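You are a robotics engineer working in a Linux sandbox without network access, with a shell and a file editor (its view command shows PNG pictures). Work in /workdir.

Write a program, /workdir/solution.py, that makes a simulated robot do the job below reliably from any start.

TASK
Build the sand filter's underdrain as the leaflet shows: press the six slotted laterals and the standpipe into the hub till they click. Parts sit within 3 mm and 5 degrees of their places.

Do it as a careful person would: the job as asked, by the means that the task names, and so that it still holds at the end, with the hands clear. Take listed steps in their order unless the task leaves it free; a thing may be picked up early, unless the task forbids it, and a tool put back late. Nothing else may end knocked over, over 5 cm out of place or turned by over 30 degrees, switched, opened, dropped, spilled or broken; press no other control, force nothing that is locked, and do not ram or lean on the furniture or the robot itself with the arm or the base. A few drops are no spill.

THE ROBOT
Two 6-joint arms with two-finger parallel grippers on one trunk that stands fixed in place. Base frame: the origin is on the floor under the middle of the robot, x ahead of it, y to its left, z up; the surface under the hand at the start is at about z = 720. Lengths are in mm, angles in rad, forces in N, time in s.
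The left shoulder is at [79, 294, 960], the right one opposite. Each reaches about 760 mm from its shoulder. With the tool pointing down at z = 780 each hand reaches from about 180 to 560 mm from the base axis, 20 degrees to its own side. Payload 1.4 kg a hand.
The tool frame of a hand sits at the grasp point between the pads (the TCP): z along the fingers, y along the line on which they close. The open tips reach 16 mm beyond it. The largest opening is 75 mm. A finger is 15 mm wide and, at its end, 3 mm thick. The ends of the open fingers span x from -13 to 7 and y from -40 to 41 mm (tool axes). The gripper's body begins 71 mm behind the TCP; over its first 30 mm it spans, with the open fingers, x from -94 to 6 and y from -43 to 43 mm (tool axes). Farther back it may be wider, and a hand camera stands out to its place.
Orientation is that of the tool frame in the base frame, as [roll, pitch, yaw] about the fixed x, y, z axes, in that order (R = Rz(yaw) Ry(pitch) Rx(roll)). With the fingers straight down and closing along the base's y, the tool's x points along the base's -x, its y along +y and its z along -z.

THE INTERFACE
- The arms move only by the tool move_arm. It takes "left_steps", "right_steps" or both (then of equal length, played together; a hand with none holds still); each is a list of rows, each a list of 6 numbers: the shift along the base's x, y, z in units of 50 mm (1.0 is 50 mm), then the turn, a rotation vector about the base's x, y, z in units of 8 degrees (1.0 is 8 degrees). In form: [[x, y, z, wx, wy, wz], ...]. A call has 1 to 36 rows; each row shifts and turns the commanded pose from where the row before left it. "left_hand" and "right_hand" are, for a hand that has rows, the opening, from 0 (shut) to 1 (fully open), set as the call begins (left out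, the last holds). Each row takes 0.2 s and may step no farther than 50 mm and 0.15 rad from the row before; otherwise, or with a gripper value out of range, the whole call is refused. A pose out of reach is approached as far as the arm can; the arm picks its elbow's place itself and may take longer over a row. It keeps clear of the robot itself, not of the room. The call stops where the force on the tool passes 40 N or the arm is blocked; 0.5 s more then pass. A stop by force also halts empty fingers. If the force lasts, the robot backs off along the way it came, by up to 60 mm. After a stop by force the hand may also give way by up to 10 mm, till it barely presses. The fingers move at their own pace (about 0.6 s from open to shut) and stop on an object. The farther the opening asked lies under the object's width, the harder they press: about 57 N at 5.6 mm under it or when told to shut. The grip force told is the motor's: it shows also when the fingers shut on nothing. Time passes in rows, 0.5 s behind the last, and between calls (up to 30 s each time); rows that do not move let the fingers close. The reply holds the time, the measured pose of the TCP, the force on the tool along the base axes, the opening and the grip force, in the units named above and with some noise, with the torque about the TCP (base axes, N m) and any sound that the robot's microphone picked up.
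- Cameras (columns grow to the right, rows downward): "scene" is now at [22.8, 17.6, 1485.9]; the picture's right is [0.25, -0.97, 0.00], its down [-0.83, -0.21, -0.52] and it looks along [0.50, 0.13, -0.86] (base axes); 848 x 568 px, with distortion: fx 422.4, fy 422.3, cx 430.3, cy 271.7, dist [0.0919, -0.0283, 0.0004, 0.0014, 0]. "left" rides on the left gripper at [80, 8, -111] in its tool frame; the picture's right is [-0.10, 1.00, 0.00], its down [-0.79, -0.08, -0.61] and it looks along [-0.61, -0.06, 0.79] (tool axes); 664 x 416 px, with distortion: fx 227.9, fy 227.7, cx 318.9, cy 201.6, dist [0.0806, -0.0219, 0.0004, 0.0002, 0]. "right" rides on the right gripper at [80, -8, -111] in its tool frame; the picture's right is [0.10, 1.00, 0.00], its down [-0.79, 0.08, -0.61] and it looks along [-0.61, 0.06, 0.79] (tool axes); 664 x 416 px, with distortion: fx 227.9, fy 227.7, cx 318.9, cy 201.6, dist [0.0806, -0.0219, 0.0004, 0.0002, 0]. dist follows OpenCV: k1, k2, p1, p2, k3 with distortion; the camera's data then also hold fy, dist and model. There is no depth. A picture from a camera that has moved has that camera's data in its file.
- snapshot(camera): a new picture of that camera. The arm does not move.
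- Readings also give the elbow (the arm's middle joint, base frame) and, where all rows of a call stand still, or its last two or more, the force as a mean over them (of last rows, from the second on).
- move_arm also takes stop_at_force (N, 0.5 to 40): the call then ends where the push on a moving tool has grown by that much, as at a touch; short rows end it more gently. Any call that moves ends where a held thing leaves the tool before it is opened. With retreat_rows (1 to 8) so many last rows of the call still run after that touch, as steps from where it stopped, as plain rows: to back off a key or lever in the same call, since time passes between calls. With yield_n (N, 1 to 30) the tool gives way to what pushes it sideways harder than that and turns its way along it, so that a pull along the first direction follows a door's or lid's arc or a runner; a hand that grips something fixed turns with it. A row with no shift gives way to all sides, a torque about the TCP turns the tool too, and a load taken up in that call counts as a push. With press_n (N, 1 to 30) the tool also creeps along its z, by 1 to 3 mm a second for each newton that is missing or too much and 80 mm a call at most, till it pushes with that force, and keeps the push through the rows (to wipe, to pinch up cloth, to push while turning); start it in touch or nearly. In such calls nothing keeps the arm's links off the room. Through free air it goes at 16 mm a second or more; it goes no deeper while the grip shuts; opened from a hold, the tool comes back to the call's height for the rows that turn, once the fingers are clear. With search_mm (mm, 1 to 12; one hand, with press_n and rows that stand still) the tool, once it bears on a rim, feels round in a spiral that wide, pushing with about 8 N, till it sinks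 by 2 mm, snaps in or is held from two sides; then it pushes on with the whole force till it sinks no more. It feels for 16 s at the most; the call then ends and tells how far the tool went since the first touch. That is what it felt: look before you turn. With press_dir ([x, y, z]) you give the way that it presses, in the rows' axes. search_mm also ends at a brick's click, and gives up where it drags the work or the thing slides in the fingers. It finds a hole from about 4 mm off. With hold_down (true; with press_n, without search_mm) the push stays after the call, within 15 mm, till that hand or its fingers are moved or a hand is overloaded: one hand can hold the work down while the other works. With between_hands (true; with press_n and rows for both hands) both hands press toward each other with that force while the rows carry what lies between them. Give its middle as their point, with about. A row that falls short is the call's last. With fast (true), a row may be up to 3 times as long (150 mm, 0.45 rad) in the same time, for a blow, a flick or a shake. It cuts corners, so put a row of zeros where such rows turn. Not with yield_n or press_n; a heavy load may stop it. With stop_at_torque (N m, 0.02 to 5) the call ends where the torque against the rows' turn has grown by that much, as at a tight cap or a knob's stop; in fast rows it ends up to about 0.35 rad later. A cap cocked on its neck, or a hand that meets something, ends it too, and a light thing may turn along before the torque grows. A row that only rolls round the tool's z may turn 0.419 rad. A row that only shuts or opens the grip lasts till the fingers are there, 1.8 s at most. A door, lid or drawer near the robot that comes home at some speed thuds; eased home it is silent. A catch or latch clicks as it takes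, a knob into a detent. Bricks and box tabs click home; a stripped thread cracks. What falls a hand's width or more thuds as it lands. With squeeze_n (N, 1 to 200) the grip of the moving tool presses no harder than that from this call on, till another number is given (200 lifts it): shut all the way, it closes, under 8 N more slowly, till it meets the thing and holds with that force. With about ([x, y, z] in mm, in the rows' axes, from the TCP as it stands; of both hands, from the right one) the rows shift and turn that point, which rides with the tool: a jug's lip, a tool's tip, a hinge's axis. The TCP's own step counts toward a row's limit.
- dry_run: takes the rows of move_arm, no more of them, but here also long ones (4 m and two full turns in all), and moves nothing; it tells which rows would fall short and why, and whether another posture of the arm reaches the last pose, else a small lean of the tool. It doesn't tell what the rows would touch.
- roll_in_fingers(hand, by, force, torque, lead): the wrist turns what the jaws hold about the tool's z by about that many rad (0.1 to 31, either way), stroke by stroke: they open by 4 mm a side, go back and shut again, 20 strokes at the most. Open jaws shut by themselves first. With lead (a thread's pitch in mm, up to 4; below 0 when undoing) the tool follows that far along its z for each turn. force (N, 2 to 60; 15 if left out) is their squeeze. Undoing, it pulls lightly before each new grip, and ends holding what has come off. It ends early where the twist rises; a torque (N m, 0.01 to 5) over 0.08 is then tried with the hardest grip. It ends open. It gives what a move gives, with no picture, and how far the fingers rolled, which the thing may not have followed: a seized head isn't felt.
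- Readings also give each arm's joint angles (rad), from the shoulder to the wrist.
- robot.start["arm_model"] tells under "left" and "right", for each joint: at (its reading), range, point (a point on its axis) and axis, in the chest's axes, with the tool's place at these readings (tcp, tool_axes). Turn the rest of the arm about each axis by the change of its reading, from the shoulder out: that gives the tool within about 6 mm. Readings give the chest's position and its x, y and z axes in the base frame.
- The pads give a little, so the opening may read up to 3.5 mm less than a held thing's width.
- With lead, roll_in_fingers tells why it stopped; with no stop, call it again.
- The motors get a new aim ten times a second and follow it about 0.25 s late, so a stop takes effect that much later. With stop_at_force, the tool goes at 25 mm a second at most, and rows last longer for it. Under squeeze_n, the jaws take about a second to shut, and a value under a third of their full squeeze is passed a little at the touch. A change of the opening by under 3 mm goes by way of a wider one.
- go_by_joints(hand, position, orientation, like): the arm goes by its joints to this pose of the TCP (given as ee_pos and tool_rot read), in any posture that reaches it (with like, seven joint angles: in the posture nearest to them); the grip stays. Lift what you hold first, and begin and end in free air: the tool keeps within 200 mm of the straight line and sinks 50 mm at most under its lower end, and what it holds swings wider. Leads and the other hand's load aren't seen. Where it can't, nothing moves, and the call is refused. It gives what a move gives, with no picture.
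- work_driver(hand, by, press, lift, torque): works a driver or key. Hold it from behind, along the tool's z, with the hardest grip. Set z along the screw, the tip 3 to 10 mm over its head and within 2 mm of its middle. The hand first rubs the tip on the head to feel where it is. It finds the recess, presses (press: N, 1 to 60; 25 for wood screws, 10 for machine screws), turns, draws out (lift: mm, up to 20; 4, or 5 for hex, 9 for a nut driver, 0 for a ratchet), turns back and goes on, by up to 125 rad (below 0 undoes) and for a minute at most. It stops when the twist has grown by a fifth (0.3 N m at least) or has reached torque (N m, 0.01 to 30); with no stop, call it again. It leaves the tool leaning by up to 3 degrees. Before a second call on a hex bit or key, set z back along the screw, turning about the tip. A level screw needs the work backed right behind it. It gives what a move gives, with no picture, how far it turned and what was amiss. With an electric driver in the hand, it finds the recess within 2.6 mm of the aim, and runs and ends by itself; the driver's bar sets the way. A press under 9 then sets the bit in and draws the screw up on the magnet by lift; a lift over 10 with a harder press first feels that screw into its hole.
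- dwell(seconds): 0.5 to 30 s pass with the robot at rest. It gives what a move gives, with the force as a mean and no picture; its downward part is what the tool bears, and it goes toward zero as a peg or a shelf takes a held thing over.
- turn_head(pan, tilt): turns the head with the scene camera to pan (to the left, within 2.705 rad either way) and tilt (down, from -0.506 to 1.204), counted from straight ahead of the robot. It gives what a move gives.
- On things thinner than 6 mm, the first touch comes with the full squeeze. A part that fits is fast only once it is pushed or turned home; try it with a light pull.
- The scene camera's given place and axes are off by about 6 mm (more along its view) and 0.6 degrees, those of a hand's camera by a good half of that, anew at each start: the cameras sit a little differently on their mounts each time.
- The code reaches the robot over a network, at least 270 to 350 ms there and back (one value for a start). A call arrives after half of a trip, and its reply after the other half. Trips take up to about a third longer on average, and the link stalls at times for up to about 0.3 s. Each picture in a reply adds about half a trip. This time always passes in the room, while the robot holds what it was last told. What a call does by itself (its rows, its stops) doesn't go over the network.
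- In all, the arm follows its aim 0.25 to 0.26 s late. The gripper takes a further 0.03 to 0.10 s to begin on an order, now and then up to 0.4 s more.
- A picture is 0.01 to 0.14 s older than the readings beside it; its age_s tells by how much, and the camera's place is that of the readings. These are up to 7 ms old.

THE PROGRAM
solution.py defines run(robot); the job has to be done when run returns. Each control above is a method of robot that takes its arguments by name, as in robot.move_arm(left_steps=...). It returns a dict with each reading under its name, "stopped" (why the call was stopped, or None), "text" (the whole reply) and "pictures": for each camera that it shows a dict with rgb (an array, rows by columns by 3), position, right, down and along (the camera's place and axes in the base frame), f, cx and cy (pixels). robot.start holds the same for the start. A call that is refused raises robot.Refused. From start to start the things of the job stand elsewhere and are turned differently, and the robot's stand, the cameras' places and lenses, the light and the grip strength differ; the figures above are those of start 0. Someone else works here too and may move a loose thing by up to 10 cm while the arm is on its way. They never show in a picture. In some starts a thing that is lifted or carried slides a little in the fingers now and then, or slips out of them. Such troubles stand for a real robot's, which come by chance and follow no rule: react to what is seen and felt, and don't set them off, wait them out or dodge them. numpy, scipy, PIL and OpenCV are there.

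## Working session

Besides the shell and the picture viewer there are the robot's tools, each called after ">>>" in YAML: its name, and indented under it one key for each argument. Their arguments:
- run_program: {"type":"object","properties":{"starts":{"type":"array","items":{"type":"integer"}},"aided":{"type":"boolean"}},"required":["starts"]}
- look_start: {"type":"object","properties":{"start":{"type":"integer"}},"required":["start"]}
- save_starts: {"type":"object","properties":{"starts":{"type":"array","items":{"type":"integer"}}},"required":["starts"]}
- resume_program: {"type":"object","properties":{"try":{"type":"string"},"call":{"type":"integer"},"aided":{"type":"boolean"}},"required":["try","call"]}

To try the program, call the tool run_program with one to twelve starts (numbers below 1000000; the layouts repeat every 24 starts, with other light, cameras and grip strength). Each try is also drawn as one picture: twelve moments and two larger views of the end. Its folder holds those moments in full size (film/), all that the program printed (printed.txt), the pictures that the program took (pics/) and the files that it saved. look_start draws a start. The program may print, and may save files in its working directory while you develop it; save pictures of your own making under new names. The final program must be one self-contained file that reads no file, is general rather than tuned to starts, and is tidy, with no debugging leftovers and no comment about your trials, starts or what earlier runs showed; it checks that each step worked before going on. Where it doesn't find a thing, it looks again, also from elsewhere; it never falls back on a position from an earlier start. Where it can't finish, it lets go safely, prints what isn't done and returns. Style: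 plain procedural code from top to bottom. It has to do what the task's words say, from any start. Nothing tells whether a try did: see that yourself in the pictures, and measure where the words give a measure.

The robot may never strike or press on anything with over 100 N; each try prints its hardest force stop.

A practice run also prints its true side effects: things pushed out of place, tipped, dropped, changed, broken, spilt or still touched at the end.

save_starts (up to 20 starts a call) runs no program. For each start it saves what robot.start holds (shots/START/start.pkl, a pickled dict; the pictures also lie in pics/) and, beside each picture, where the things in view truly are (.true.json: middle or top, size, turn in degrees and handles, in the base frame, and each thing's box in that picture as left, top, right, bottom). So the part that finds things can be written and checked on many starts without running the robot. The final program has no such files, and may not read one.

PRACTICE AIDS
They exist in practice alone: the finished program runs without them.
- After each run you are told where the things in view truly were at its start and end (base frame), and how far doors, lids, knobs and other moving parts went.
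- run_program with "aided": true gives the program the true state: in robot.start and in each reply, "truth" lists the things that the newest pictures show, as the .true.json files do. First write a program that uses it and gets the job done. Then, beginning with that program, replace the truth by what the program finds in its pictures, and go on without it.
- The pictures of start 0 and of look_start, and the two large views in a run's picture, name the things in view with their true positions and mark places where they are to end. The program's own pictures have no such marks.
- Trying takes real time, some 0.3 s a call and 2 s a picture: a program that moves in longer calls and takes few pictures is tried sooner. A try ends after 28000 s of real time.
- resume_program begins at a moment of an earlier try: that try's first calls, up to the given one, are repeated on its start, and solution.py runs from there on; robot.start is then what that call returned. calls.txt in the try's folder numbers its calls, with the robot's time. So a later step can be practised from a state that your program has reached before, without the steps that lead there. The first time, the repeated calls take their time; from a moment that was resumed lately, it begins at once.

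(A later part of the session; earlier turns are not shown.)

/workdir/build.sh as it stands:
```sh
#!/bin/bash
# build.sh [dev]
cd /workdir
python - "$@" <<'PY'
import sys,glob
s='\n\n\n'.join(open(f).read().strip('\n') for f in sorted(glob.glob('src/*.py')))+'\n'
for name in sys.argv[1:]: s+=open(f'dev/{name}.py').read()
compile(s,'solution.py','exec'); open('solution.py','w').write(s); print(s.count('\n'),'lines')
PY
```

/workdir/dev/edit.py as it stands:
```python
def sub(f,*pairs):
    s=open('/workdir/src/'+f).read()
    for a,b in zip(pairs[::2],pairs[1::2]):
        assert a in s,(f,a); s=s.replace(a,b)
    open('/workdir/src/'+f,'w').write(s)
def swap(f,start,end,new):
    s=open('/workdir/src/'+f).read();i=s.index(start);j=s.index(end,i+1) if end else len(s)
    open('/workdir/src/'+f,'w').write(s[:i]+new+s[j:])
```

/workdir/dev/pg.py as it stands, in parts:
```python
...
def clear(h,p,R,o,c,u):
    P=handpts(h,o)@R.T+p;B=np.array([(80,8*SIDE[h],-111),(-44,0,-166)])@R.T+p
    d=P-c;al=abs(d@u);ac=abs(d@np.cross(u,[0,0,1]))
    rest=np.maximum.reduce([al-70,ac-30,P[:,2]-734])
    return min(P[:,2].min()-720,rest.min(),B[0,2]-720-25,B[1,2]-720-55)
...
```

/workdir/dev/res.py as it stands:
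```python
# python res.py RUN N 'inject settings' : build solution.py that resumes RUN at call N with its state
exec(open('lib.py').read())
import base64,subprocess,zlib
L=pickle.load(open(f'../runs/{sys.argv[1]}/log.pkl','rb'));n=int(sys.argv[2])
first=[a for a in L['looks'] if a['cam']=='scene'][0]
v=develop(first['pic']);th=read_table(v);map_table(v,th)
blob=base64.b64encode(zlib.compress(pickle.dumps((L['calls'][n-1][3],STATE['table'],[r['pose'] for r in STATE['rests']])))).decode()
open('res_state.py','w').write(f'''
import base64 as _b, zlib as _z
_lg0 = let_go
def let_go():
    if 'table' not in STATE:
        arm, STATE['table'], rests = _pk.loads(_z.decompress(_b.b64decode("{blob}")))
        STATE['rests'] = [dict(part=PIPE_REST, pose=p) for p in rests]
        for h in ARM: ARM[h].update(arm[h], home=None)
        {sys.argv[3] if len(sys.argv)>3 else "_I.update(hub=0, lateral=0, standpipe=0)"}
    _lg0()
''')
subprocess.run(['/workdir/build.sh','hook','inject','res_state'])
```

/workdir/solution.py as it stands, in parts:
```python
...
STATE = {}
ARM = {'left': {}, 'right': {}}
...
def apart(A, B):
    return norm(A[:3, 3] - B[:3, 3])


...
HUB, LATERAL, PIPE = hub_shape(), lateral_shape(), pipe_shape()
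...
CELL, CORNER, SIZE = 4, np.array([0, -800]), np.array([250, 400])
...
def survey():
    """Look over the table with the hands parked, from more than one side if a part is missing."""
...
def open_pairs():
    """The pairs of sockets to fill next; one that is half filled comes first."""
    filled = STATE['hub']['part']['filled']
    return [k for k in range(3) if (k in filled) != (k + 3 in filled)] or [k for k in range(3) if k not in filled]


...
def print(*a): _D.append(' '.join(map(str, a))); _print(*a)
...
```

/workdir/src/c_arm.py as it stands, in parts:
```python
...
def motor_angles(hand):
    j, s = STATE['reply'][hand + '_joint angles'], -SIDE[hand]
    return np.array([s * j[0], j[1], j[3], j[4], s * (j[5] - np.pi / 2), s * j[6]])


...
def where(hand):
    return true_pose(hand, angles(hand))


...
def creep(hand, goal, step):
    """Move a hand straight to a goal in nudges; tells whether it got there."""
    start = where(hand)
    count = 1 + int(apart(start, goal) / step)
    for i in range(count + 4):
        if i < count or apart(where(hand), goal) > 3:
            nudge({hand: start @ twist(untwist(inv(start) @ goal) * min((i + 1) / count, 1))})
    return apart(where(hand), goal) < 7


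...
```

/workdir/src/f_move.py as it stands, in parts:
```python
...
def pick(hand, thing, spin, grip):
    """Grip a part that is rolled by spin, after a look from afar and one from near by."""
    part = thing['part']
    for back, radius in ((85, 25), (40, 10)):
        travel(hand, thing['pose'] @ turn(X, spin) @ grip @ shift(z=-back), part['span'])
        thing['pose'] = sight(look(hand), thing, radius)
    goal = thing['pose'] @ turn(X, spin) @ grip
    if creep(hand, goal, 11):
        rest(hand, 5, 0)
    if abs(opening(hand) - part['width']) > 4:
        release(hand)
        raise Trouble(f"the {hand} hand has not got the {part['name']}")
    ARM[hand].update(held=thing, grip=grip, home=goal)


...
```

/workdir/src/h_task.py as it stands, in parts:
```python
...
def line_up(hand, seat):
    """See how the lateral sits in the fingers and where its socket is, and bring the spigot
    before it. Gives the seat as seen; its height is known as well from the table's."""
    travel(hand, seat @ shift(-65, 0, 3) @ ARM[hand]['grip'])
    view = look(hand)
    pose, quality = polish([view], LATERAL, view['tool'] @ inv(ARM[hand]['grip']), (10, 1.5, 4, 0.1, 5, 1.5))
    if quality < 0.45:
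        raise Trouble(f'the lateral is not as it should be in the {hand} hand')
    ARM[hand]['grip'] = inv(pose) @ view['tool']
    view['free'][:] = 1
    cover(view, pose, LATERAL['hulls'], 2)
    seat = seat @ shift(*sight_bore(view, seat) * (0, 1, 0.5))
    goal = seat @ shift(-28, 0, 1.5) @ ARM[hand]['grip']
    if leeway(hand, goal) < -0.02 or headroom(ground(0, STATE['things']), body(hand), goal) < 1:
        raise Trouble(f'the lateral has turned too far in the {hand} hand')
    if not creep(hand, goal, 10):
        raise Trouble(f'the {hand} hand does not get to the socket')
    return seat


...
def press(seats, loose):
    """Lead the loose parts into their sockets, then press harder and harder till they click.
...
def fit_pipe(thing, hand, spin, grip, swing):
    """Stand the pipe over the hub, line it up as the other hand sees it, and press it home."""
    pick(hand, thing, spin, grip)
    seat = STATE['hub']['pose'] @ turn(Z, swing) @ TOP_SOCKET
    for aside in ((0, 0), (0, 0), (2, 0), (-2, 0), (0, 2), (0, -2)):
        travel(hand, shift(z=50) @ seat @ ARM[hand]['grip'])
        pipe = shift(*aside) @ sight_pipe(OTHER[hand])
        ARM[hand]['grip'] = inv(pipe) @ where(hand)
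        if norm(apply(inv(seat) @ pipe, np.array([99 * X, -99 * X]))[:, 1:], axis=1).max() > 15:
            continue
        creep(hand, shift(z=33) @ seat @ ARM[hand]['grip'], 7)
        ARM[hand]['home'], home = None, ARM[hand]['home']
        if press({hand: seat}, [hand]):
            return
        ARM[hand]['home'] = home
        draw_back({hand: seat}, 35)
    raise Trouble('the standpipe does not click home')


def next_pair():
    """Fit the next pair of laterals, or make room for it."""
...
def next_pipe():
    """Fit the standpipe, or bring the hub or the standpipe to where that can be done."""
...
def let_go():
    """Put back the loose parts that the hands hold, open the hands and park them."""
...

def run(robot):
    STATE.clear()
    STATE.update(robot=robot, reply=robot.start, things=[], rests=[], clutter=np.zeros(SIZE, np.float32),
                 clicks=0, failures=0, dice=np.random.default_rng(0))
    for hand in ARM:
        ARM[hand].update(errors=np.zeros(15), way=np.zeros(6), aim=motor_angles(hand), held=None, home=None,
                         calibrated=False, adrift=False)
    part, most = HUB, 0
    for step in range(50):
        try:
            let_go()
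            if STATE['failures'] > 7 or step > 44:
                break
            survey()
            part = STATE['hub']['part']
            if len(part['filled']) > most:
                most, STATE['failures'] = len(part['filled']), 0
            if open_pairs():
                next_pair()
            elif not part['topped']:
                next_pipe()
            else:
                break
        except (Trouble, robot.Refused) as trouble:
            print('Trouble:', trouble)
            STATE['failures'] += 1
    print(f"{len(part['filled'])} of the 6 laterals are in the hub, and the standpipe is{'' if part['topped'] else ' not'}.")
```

```bash
cd /workdir/runs; grep -v '^\[[0-9 ]*\]      ' 026*/detail.txt | cut -c1-200
```

```text
[  2   910] survey 4.0s (0, 1, 2, 3, 4, 5) False 2 hub [496.2  63.8 720. ] h29 p0.0 err [ 4.2 -0.2  0. ] yaw -0.3 ttilt 0 q0.78
[  2   910] fit_pipe right -55 150
[  2   910] pick right standpipe [ 770.6 -241.7  748. ] h80 p0.0 spin -55 grip [-88.1  -0.    7.7]
[  5   923]   sight standpipe q0.87 moved [-2.4 -2.9 -0.6] err [ 2.2 -5.7 -0.6] yaw -1.6 ttilt 90
[  9   928]   sight standpipe q0.88 moved [-0.2 -0.3 -0.2] err [ 2.  -5.9 -0.7] yaw -1.5 ttilt 90
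[ 13   934]   creep right True [-0.4 -0.2  0.6]
[ 14   936]   opening 38.4
DROP standpipe f0.27 at [ 712. -270.  756.] p-4
Trouble: the standpipe slipped out of the right hand
[ 19   950] survey 4.3s (0, 1, 2, 3, 4, 5) False 2 hub [496.2  63.8 720. ] h29 p0.0 err [ 4.2 -0.2  0. ] yaw -0.3 ttilt 0 q0.34
[ 19   950] fit_pipe right -30 150
[ 19   950] pick right standpipe [ 717.  -262.3  740. ] h84 p0.0 spin -30 grip [-86.  -0.   8.]
[ 22   962]   sight standpipe q0.96 moved [ 3.3 -4.3  1.6] err [ 0.3 -4.6  1.6] yaw 179.8 ttilt 90
[ 26   968]   sight standpipe q0.94 moved [ 0.9 -0.9 -0.9] err [ 1.2 -5.5  0.7] yaw 179.8 ttilt 90
[ 31   976]   creep right True [ 0.8 -0.3  0.8]
[ 32   978]   opening 39.0
[ 37   996]   sight hub q0.65 moved [1.4 1.9 0.8] err [5.6 1.7 0.8] yaw 0.2 ttilt 0
[ 40  1004]   sight hub q0.63 moved [-0.9  2.   0.2] err [3.3 1.7 0.2] yaw 0.3 ttilt 0
[ 40  1004]   sight_pipe hub err [ 4.2 -0.2  0. ] yaw -0.3 ttilt 0 pipe err [ 4.6 -0.  -0. ] yaw -138.4 ttilt 2 rel [-3.5 -5.  76.1] axis [ -0.5  -2.5 -57.2] q [0.52, 0.52, 0.5] bear [74, 134]
[ 42  1009]   creep right True [ 0.1 -1.1  0.8]
[ 42  1009] press r [-33.8   0.8  -0.9   0.3   0.2  -0.1] F[-1.3 -0.3  0.2]
[ 50  1019]    heard snap
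[ 51  1022]   pressed True 1 depth 1.5
[ 57  1042] survey 4.9s (0, 1, 2, 3, 4, 5) True 1 hub [496.2  63.2 720. ] h29 p0.0 err [4.2 0.2 0. ] yaw -0.3 ttilt 0 q0.37
6 of the 6 laterals are in the hub, and the standpipe is.
[ 57  1042] END
```

```bash
cd /workdir/dev; ls ../runs | tail -3; sed -n '/^\[33[0-9]/p' ../runs/025_start37/detail.txt | cut -c1-120; sed -n 331,336p ../runs/025_start37/calls.txt; python res.py 025_start37 335
```

```text
025_start37
025_start42
026_start30
[330   770]   creep right True [1.8 0.  0.1]
[331   772]   opening 39.3
[336   788] survey 4.9s (0, 1, 2, 3, 4, 5) False 2 hub [433.1  41.7 720. ] h28 p0.0 err [-2.9  9.7  0. ] yaw 0.1 ttilt 0
[337   788] survey 5.8s (0, 1, 2, 3, 4, 5) False 2 hub [433.1  41.7 720. ] h28 p0.0 err [-2.9  9.7  0. ] yaw 0.2 ttilt 0
[338   788] survey 5.1s (0, 1, 2, 3, 4, 5) False 2 hub [433.1  41.6 720. ] h28 p0.0 err [-2.9  9.6  0. ] yaw 0.1 ttilt 0
[339   788] survey 5.2s (0, 1, 2, 3, 4, 5) False 2 hub [433.1  41.7 720. ] h28 p0.0 err [-2.9  9.7  0. ] yaw 0.1 ttilt 0
331 771.6 s move_arm
332 777.3 s move_arm
333 778.7 s move_arm
334 780.7 s move_arm
335 788.4 s move_arm
336 788.9 s snapshot
1386 lines
```

>>> resume_program:
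  try: "025_start37"
  call: 335
  aided: true

```text
start 37: the program ran to its end; ended at 940 s after 62 calls; force stops 0; side effects: none; picture: runs/027_start37/film.png
truly, at the start (base frame, mm): filter hub middle [450.0, 33.0, 749.0], turned -156.0 degrees; slotted lateral middle [476.0, 491.0, 734.0], turned -92.0 degrees; slotted lateral middle [615.0, 456.0, 734.0], turned -78.0 degrees; slotted lateral middle [570.0, 376.0, 734.0], turned -74.0 degrees; slotted lateral middle [491.0, -63.0, 734.0], turned -86.0 degrees; slotted lateral middle [594.0, -121.0, 734.0], turned -87.0 degrees; slotted lateral middle [563.0, -243.0, 734.0], turned -94.0 degrees; standpipe middle [702.0, -156.0, 748.0], turned 1.0 degrees
truly, at the end (base frame, mm): filter hub middle [434.0, 30.0, 749.0], turned 88.0 degrees; slotted lateral middle [518.0, 74.0, 741.0], turned 118.0 degrees; slotted lateral middle [438.0, 124.0, 741.0], turned 178.0 degrees; slotted lateral middle [514.0, -20.0, 741.0], turned 58.0 degrees; slotted lateral middle [354.0, 80.0, 741.0], turned -122.0 degrees; slotted lateral middle [351.0, -14.0, 741.0], turned -62.0 degrees; slotted lateral middle [431.0, -64.0, 741.0], turned -2.0 degrees; standpipe middle [434.0, 30.0, 859.0], turned -17.0 degrees; hinge pin middle [433.0, 776.0, 730.0], turned -90.0 degrees
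6 of the 6 laterals are in the hub, and the standpipe is.
```

```bash
cd /workdir/runs; grep -v '^\[[0-9 ]*\]      ' 027*/detail.txt | cut -c1-200 | head -50
```

```text
[  2   790] survey 5.5s (0, 1, 2, 3, 4, 5) False 2 hub [433.1  41.7 720. ] h28 p0.0 err [-2.9  9.7  0. ] yaw 0.1 ttilt 0 q0.39
[  2   790] pick right standpipe [677.   58.5 740. ] h137 p0.0 spin -55 grip [0. 0. 8.]
[  6   808]   sight standpipe q0.89 moved [ 5.1 -1.   3.3] err [-3.9  8.5  3.3] yaw -0.2 ttilt 90
[  9   812]   sight standpipe q0.89 moved [ 0.6 -0.1 -0.1] err [-3.3  8.4  3.2] yaw -0.2 ttilt 90
[ 18   827]   creep right True [3.  1.4 5.9]
[ 19   829]   opening 38.0
[ 19   829] put_down right [ 510. -210.  748.] h-90 p-0.0
[ 28   850] survey 5.6s (0, 1, 2, 3, 4, 5) False 2 hub [433.1  41.6 720. ] h28 p0.0 err [-2.9  9.6  0. ] yaw 0.1 ttilt 0 q0.38
[ 28   850] fit_pipe right 0 150
[ 28   850] pick right standpipe [ 499.4 -200.8  740. ] h89 p0.0 spin 0 grip [-88.1  -0.    7.7]
[ 31   864]   sight standpipe q0.97 moved [ 5.3 -3.8 -0.1] err [-3.3  8.3  0.9] yaw -179.7 ttilt 90
[ 34   868]   sight standpipe q0.96 moved [-0.  -0.1 -0.2] err [-3.3  8.2  0.7] yaw -179.8 ttilt 90
[ 38   874]   creep right True [-0.  -0.3 -0. ]
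[ 39   877]   opening 38.2
[ 43   892]   sight hub q0.69 moved [ 1.6  3.7 -1. ] err [-1.3 13.3 -1. ] yaw -0.2 ttilt 0
[ 46   901]   sight hub q0.69 moved [-3.1  3.3 -1.6] err [-6.1 12.9 -1.6] yaw 0.0 ttilt 0
[ 46   901]   sight_pipe hub err [-2.9  9.6  0. ] yaw 0.1 ttilt 0 pipe err [-3.4 10.2  0.1] yaw -174.1 ttilt 2 rel [-4.1 -3.1 77.2] axis [ -0.4  -2.2 -57.3] q [0.66, 0.66, 0.66] bear [68, 128]
[ 48   907]   creep right True [ 0.5 -2.3 -1.1]
[ 48   907] press r [-32.    3.   -1.    0.3   0.1   0.2] F[-1.8 -1.6  0.6]
[ 55   916]    heard snap
[ 56   919]   pressed True 1 depth 2.2
[ 62   939] survey 6.3s (0, 1, 2, 3, 4, 5) True 1 hub [431.   39.1 720. ] h28 p0.0 err [-3.   9.1  0. ] yaw 0.2 ttilt 0 q0.36
6 of the 6 laterals are in the hub, and the standpipe is.
[ 62   939] END
```

```bash
cd /workdir/dev; python - <<'E'
import sys; sys.path.insert(0,'/workdir/dev')
from edit import *
sub('c_arm.py','"""Move a hand straight to a goal in nudges; tells whether it got there."""','"""Move a hand straight to a goal in nudges; tells how far off it ends."""','    return apart(where(hand), goal) < 7\n','    return apart(where(hand), goal)\n')
sub('f_move.py','    if creep(hand, goal, 11):','    if creep(hand, goal, 11) < 9:')
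sub('h_task.py','    if not creep(hand, goal, 10):','    if creep(hand, goal, 10) > 7:',
'''        if press({hand: seat}, [hand]):
            return
''','''        if press({hand: seat}, [hand]):
            STATE['pipe pressed'] = True
            return
''')
swap('h_task.py','def run(robot):',None,'''def report():
    part = STATE['hub']['part'] if 'hub' in STATE else HUB
    missing = 6 - len(part['filled'])
    if missing:
        print(f'Not done: {missing} of the six laterals are not in the hub.')
    if not (part['topped'] and STATE['pipe pressed']):
        print('Not done: the standpipe is not pressed into the hub.')
    elif not missing:
        print('Done: the six laterals and the standpipe are pressed into the hub.')


def run(robot):
    STATE.clear()
    STATE.update(robot=robot, reply=robot.start, things=[], rests=[], clutter=np.zeros(SIZE, np.float32),
                 clicks=0, pipe_pressed=False, failures=0, dice=np.random.default_rng(0))
    for hand in ARM:
        ARM[hand].update(errors=np.zeros(15), way=np.zeros(6), aim=motor_angles(hand), held=None,
                         home=None, calibrated=False, adrift=False)
    most = 0
    for step in range(50):
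        try:
            let_go()
            if STATE['failures'] > 7 or step > 44:
                break
            survey()
            part = STATE['hub']['part']
            if len(part['filled']) > most:
                most, STATE['failures'] = len(part['filled']), 0
            if open_pairs():
                next_pair()
            elif not part['topped']:
                next_pipe()
            else:
                break
        except (Trouble, robot.Refused) as trouble:
            print(f'Looking again, since {trouble}.')
            STATE['failures'] += 1
    report()
''')
sub('h_task.py',"'pipe pressed'","'pipe_pressed'")
E
cd ..; ./build.sh; python -m pyflakes solution.py 2>&1 | head; awk 'length>110{print FNR": "length": "$0}' solution.py; python - <<'E'
import ast,re
s=open('/workdir/solution.py').read();t=ast.parse(s)
names=[n.name for n in t.body if isinstance(n,(ast.FunctionDef,ast.ClassDef))]+[x.id for n in t.body if isinstance(n,ast.Assign) for y in n.targets for x in ast.walk(y) if isinstance(x,ast.Name)]
print([n for n in names if len(re.findall(r'\b'+n+r'\b',s))<2])
for f in t.body:
    if isinstance(f,ast.FunctionDef):
        st={x.id for x in ast.walk(f) if isinstance(x,ast.Name) and isinstance(x.ctx,ast.Store)}|{a.arg for a in f.args.args};ld={x.id for x in ast.walk(f) if isinstance(x,ast.Name) and isinstance(x.ctx,ast.Load)}
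        if st-ld-{'_'}: print(f.name,'unused',st-ld)
        if st&set(names): print(f.name,'shadows',st&set(names))
E
```

```text
1293 lines
python3.13: No module named pyflakes
127: 112:     return shape('hub', edges, rods, fillers, height=0, width=45, span=72, spin=0, filled=filled, topped=topped)
509: 115:         tries = [fit(views, part, guess, doubt, (4, 3, 2, 1.5, 1.5), pose @ twist(hop)) for hop in [*hops, *-hops]]
607: 116:         out = np.hypot((abs(x * np.cos(a) + y * np.sin(a)) - length).clip(0), y * np.cos(a) - x * np.sin(a)) - width
650: 111:     part = hub_shape(tuple(k for k in range(6) if is_seated(around, LATERAL, pose @ SOCKETS[k], 0.36)), topped)
669: 119:     for part, count, least in ((PIPE, 1 - hub['part']['topped'], 0.6), (LATERAL, 6 - len(hub['part']['filled']), 0.5)):
769: 115:     return [true_pose(hand, (1 - s) ** 2 * qa + 2 * s * (1 - s) * middle + s * s * qb) for s in [0, *eased(count)]]
776: 112:     for pull, share in [((0, 0), 0.5), *itertools.product([(150, 0), (250, 100), (300, 0)], (0.5, 0.05, 0.95))]:
822: 116:     poses = [shift(*target) @ turn(Z, bearing + swing) @ turn(X, roll) @ turn(Y, -pitch) @ DOWN @ inv(shift(*place))
966: 112:             if leeway(hand, *poses, bend=0.55) > margin and headroom(heights, laden(LATERAL, grip), *poses) > 2:
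979: 111:     pairs = [(a, b) for a in left + [backing] for b in right + [backing] if a[0] is not b[0] and a[1] and b[1]]
986: 114:     return [k for k in range(3) if (k in filled) != (k + 3 in filled)] or [k for k in range(3) if k not in filled]
1002: 118:     for x, y, skew, k in itertools.product(range(320, 521, 20), range(-60, 181, 20), range(-24, 25, 8), open_pairs()):
1004: 111:         cost = norm((x, y) - WORK) + 0.3 * norm((x, y) - hub['pose'][:2, 3]) + 2 * abs(skew) + 0.5 * abs(swing)
1068: 111:     jobs.sort(key=lambda job: (bool(holds(job[1], job[0], LATERAL_GRIPS)), norm(job[0]['pose'][:2, 3] - WORK)))
1172: 117:     mouth, heights = apply(hub['pose'], 57 * Z), ground(35, [ARM[other]['held']], [apply(where(other), body(other))])
1173: 114:     poses = viewpoints(hand, mouth + 8 * Z, box([-20], (-135, -110, 110, 135), [105]), (20, 35, 50), [0], heights)
[]
finger shadows {'opening'}
map_table shadows {'rest'}
route shadows {'run'}
```

```bash
cd /workdir; ls; cat build.sh; wc -l src/*.py; sed -n 1,330p solution.py
```

```text
build.sh
dev
pics
runs
shots
solution.py
src
start0
#!/bin/bash
# build.sh [dev]
cd /workdir
python - "$@" <<'PY'
import sys,glob
s='\n\n\n'.join(open(f).read().strip('\n') for f in sorted(glob.glob('src/*.py')))+'\n'
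for name in sys.argv[1:]: s+=open(f'dev/{name}.py').read()
compile(s,'solution.py','exec'); open('solution.py','w').write(s); print(s.count('\n'),'lines')
PY
   77 src/a_head.py
   95 src/b_parts.py
  193 src/c_arm.py
  195 src/d_eye.py
  158 src/e_table.py
  184 src/f_move.py
  135 src/g_plan.py
  250 src/h_task.py
 1287 total
"""Build the sand filter's underdrain: six laterals in opposite pairs, then the standpipe.

Lengths are in mm and poses are 4 x 4 matrices in the base frame. A hub's frame lies in the
middle of its foot, x along a socket. A lateral's or the standpipe's frame lies in its
middle, x toward the spigot. A grip is the pose of the tool in the frame of the part.
"""
import itertools

import cv2
import numpy as np
from scipy.optimize import least_squares
from scipy.spatial.transform import Rotation

TABLE = 720.0
SIDE = {'left': 1, 'right': -1}
OTHER = {'left': 'right', 'right': 'left'}
X, Y, Z = np.eye(3)
inv = np.linalg.inv
norm = np.linalg.norm

STATE = {}
ARM = {'left': {}, 'right': {}}


class Trouble(Exception):
    """A step did not work; the hands let go and the table is looked at anew."""


# ---------------------------------------------------------------- poses

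def frame(position, rotation):
    T = np.eye(4)
    T[:3, :3], T[:3, 3] = rotation, position
    return T


def shift(x=0.0, y=0.0, z=0.0):
    return frame((x, y, z), np.eye(3))


def twist(v):
    """The pose of a shift v[:3] and a rotation vector v[3:]."""
    return frame(v[:3], cv2.Rodrigues(np.array(v[3:], float))[0])


def untwist(T):
    return np.r_[T[:3, 3], Rotation.from_matrix(T[:3, :3]).as_rotvec()]


def turn(axis, degrees):
    return twist(np.r_[0, 0, 0, axis * np.radians(degrees)])


def apply(T, points):
    return points @ T[:3, :3].T + T[:3, 3]


def heading(T):
    return np.degrees(np.arctan2(T[1, 0], T[0, 0]))


def wrap(degrees, period=360):
    return (degrees + period / 2) % period - period / 2


def apart(A, B):
    return norm(A[:3, 3] - B[:3, 3])


def flat(x, y, height, degrees):
    """A level pose at a height over the table."""
    return shift(x, y, TABLE + height) @ turn(Z, degrees)


DOWN = turn(Y, 180)


# ---------------------------------------------------------------- the parts

def across(axis):
    u = np.cross(axis, Z if abs(axis[2]) < 0.9 else Y)
    return u / norm(u), np.cross(axis, u / norm(u))


def ring(axis, at, radius, lift=0.0, count=36):
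    """Points of a circle round an axis, each with its tangent."""
    u, v = across(axis)
    a = np.arange(count)[:, None] * 2 * np.pi / count
    return np.hstack([Z * lift + axis * at + radius * (np.cos(a) * u + np.sin(a) * v),
                      np.cos(a) * v - np.sin(a) * u])


def segment(p, q, count=4):
    s = (np.arange(count)[:, None] + 0.5) / count
    return np.hstack([p + (q - p) * s, np.tile((q - p) / norm(q - p), (count, 1))])


def box(*spans):
    return np.array(list(itertools.product(*spans)), float)


def shape(name, edges, rods, fillers, **more):
    """Sharp edges, and cylinders (axis, from, to, radius, lift); fillers only hide things."""
    solids = rods + fillers
    hulls = [np.vstack([ring(a, s, r, lift, 12)[:, :3] for s in (s0, s1)])
             for a, s0, s1, r, lift in solids]
    skin = np.vstack([ring(a, s, r, lift, 8)[:, :3] for a, s0, s1, r, lift in solids
                      for s in np.linspace(s0, s1, int((s1 - s0) / 20) + 2)])
    return dict(name=name, edges=np.vstack(edges), rods=rods, solids=solids, hulls=hulls,
                skin=skin, **more)


def hub_shape(filled=(), topped=False):
    """The hub, with laterals in these sockets and perhaps the standpipe."""
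    edges = [ring(Z, 3, 45), ring(Z, 35.3, 29.1), ring(Z, 57.7, 23.4), ring(Z, 56.3, 16.5)]
    rods, fillers = [(Z, 0.5, 3, 45, 0), (Z, 4, 35.3, 29.1, 0), (Z, 35.3, 56.6, 23.4, 0)], []
    for k in range(6):
        axis = turn(Z, 60 * k)[:3, 0]
        edges += [ring(axis, 49.7, 13.7, 21, 24), ring(axis, 50.2, 11.2, 21, 24)]
        rods.append((axis, 26.5, 49.5, 13.7, 21))
        if k in filled:
            edges.append(ring(axis, 150, 14.1, 21, 24))
            rods += [(axis, 62, 142, 12.6, 21), (axis, 142, 150, 14.1, 21)]
            fillers += [(axis, 48, 63, 15.5, 21), (axis, 149, 153, 12, 21)]
    if topped:
        rods.append((Z, 58, 236, 20, 0))
    return shape('hub', edges, rods, fillers, height=0, width=45, span=72, spin=0, filled=filled, topped=topped)


def lateral_shape():
    corners = [apply(turn(X, 60 * k), Y * 16.2) for k in range(7)]
    edges = [ring(X, -60, 11.3), ring(X, -57, 14.1), ring(X, -49.1, 14.1), ring(X, 57, 9.5)]
    for p, q in zip(corners, corners[1:]):
        edges += [segment(p + X * 31.1, p + X * 42.9), segment(p + X * 31.1, q + X * 31.1),
                  segment(p + X * 42.9, q + X * 42.9)]
    rods = [(X, -57, -49.1, 14.1, 0), (X, -49.1, 31.1, 12.65, 0), (X, 42.9, 56, 9.75, 0)]
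    fillers = [(X, 31.1, 42.9, 14.3, 0), (X, -60, -56, 11.8, 0), (X, 55, 57.3, 9.8, 0)]
    return shape('lateral', edges, rods, fillers, height=14, width=24, span=44, spin=15, spigot=16)


def pipe_shape():
    edges = [ring(X, at, 19.8) for at in (-98.8, -81.1, -69.4, 80)] + [ring(X, 98.8, 15)]
    rods = [(X, -98.8, 80, 19.8, 0), (X, 80, 97, 16.35, 0)]
    return shape('standpipe', edges, rods, [(X, 96, 98.8, 15.3, 0)], height=28, width=39, span=51, spin=70,
                 spigot=21)


HUB, LATERAL, PIPE = hub_shape(), lateral_shape(), pipe_shape()
PIPE_REST = dict(hulls=[box((-62, 62), (-30, 30), (0, 14))])
SOCKETS = [turn(Z, 60 * k) @ shift(94, 0, 21) @ turn(Z, 180) for k in range(6)]
TOP_SOCKET = shift(z=136.5) @ turn(Y, 90)


def finger(side, opening):
    """Corners of a finger in the tool frame: its thin end, then its base."""
    end = [(7, 0, 16), (-8, 0, 16), (7, 3, 16), (-8, 3, 16)]
    knee = [(7, 0, -16), (-38, 0, -16), (7, 6, -16), (-38, 6, -16)]
    base = [(7, 0, -62), (-92, 0, -45), (7, 25, -55), (7, 25, -66), (-92, 25, -45)]
    return [(np.array(p, float) + Y * opening / 2) * (1, side, 1) for p in (end + knee, knee + base)]


PALM = box((8, -94), (-45, 45), (-62, -101))


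def hand_points(width):
    """Points on the fingers, the palm, the camera and the wrist, in the tool frame."""
    lines = [(7, 3, 16), (7, 6, -16), (7, 25, -55)], [(-8, 3, 16), (-38, 6, -16), (-92, 25, -45)]
    side = np.vstack([np.linspace(p, q, 5) for line in lines for p, q in zip(line, line[1:])]) + Y * width / 2
    return np.vstack([side, side * (1, -1, 1), PALM, box((66, 94), (-22, 0, 22), (-97, -125)),
                      box((10, -90), (-45, 45), (-150, -210))])


# ---------------------------------------------------------------- the arms

LOW = np.array([-2.4, -1.4, 0.42, -1.45, -1.42, -1.94])
HIGH = np.array([2.4, 2.0, 2.9, 1.45, 1.42, 1.94])
STIFFNESS = np.array([80, 80, 80, 11, 11, 10]) * 1000.0         # N mm per rad
FRICTION_UP = np.array([8, 20, 16, 16, 16, 13]) / 1000          # rad that a joint trails its aim
FRICTION_DOWN = np.array([8, 27, 20, 16, 16, 13]) / 1000
BACKLASH = np.array([2.5, 1.3, 0.3, 0.3, 0.6, 1.3]) / 1000
# How far an arm may be off: six joint zeros, its shoulder's place, its camera's pose.
ARM_DOUBT = np.array([.012, .012, .012, .035, .04, .06, 7, 7, 4, 3, 3, 3, .006, .006, .006])
MOUNT = {h: frame((80.3, 8 * s, -110.4), Rotation.from_matrix(
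    [[-.0975 * s, -.7872, -.6089], [.9952, -.0771 * s, -.0597 * s], [0, -.6118, .791]]).as_matrix())
    for h, s in SIDE.items()}


def forward(hand, q):
    """The tool's pose for six joint angles."""
    a, b, c = q[0], q[1] + q[2], q[1] + q[2] + q[3]
    out = 20 + 264 * np.sin(q[1]) - 60 * np.cos(b) + 245 * np.sin(b) + 74 * np.sin(c)
    up = 264 * np.cos(q[1]) + 60 * np.sin(b) + 245 * np.cos(b) + 74 * np.cos(c)
    R = np.linalg.multi_dot([cv2.Rodrigues(v)[0] for v in (a * Z, c * Y, q[4] * X, q[5] * Z)])
    wrist = [60 + out * np.cos(a), 300 * SIDE[hand] + out * np.sin(a), 960 + up]
    return frame(wrist + R @ [44, 0, 166.3], R)


def backward(hand, T):
    """The joint angles for a pose of the tool; the elbow is straight where it is too far."""
    w = T[:3, 3] - T[:3, :3] @ [44, 0, 166.3] - [60, 300 * SIDE[hand], 960]
    a = np.arctan2(w[1], w[0])
    M = turn(Z, -np.degrees(a))[:3, :3] @ T[:3, :3]
    c = np.arctan2(M[0, 2], M[2, 2]) % (2 * np.pi)
    out, up = np.hypot(w[0], w[1]) - 20 - 74 * np.sin(c), w[2] - 74 * np.cos(c)
    fore = np.hypot(60, 245)
    bend = np.arccos(np.clip((out ** 2 + up ** 2 - 264 ** 2 - fore ** 2) / (528 * fore), -1, 1))
    q1 = np.arctan2(out, up) - np.arctan2(fore * np.sin(bend), 264 + fore * np.cos(bend))
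    q2 = bend + np.arctan2(60, 245)
    return np.array([a, q1, q2, c - q1 - q2, -np.arcsin(np.clip(M[1, 2], -1, 1)),
                     np.arctan2(M[1, 0], M[1, 1])])


def true_pose(hand, q, errors=None):
    errors = ARM[hand]['errors'] if errors is None else errors
    return shift(*errors[6:9]) @ forward(hand, q + errors[:6])


def camera_pose(hand, q, errors=None):
    errors = ARM[hand]['errors'] if errors is None else errors
    return true_pose(hand, q, errors) @ MOUNT[hand] @ twist(errors[9:])


def angles_for(hand, T):
    errors = ARM[hand]['errors']
    return backward(hand, shift(*-errors[6:9]) @ T) - errors[:6]


def leeway(hand, *poses, bend=LOW[2]):
    """The least distance of a joint from its limit, or of the elbow from its least bend; below
    zero where a pose is out of reach."""
    q = np.array([angles_for(hand, T) for T in poses])
    return min((q - LOW).min(), (HIGH - q).min(), 0.35 * (q[:, 2].min() - bend))


def motor_angles(hand):
    j, s = STATE['reply'][hand + '_joint angles'], -SIDE[hand]
    return np.array([s * j[0], j[1], j[3], j[4], s * (j[5] - np.pi / 2), s * j[6]])


def angles(hand):
    return motor_angles(hand) - BACKLASH * ARM[hand]['way']


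def where(hand):
    return true_pose(hand, angles(hand))


def opening(hand):
    return STATE['reply'][hand + '_opening']


def held_pose(hand):
    return where(hand) @ inv(ARM[hand]['grip'])


def lead(way):
    """How far the aim has to run ahead of joints that go this way."""
    return way * (np.where(way > 0, FRICTION_UP, FRICTION_DOWN) + BACKLASH)


def lean(hand, force):
    """The offset of the aim with which the soft joints press with this force."""
    q = angles(hand)
    arms = [true_pose(hand, q + d)[:3, 3] - true_pose(hand, q)[:3, 3] for d in 1e-4 * np.eye(6)]
    return np.array(arms) / 1e-4 @ force / STIFFNESS


def send(aims, grips=None):
    """Take the hands through lists of aims (joint angles), together, and listen."""
    rows = {h: [] for h in aims}
    for i in range(max(map(len, aims.values()))):
        steps = {}
        for h in aims:
            q = aims[h][min(i, len(aims[h]) - 1)]
            old, new = forward(h, ARM[h]['aim']), forward(h, q)
            steps[h] = np.r_[new[:3, 3] - old[:3, 3], untwist(new @ inv(old))[3:]]
            ARM[h]['aim'] = q
        count = 1 + int(max(max(norm(s[:3]) / 48, norm(s[3:]) / 0.145) for s in steps.values()))
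        for h in aims:
            rows[h] += [(steps[h] / count / np.repeat([50, np.radians(8)], 3)).tolist()] * count
    widths = {h + '_hand': width / 75 for h, width in (grips or {}).items()}
    for i in range(0, max(map(len, rows.values())), 36):
        reply = STATE['robot'].move_arm(**{h + '_steps': rows[h][i:i + 36] for h in rows}, **widths)
        STATE['reply'] = reply
        STATE['clicks'] += str(reply.get('heard')).count('snap')
        cut_short = reply['stopped'] or [reply[k] for k in reply if 'out of reach' in k]
        if cut_short:
            for h in aims:
                ARM[h].update(aim=motor_angles(h), adrift=True)
        for h in ARM:
            if ARM[h]['held'] and opening(h) < 14:
                name, ARM[h]['held'] = ARM[h]['held']['part']['name'], None
                raise Trouble(f'the {name} slipped out of the {h} hand')
        if cut_short:
            raise Trouble(f'a move was cut short: {cut_short}')


def rest(hand, rows=2, width=None):
    send({hand: [ARM[hand]['aim']] * rows}, None if width is None else {hand: width})


def aims_along(hand, path):
    """Aims that make the joints follow a path in spite of their friction."""
    aims, last = [], angles(hand)
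    for q in path:
        moves = abs(q - last) > 0.002
        ARM[hand]['way'] = np.where(moves, np.sign(q - last), ARM[hand]['way'])
        last = np.where(moves, q, last)
        aims.append(last + lead(ARM[hand]['way']))
    return aims


def eased(count):
    s = np.arange(1, count + 1) / count
    return 0.3 * s + 0.35 * (1 - np.cos(np.pi * s))


def straight(hand, start, goal, step=15.0):
    """Joint angles along the tool's straight way."""
    change = untwist(inv(start) @ goal)
    count = 1 + int(max(norm(change[:3]) / step, norm(change[3:]) / 0.06))
    return [np.clip(angles_for(hand, start @ twist(change * s)), LOW - 0.04, HIGH + 0.04)
            for s in eased(count)]


def slide(goals, step=15.0):
    """Move the hands straight to their goals."""
    aims = {h: aims_along(h, straight(h, where(h), goals[h], step)) for h in goals}
    send({h: aims[h] + aims[h][-1:] for h in aims})
```

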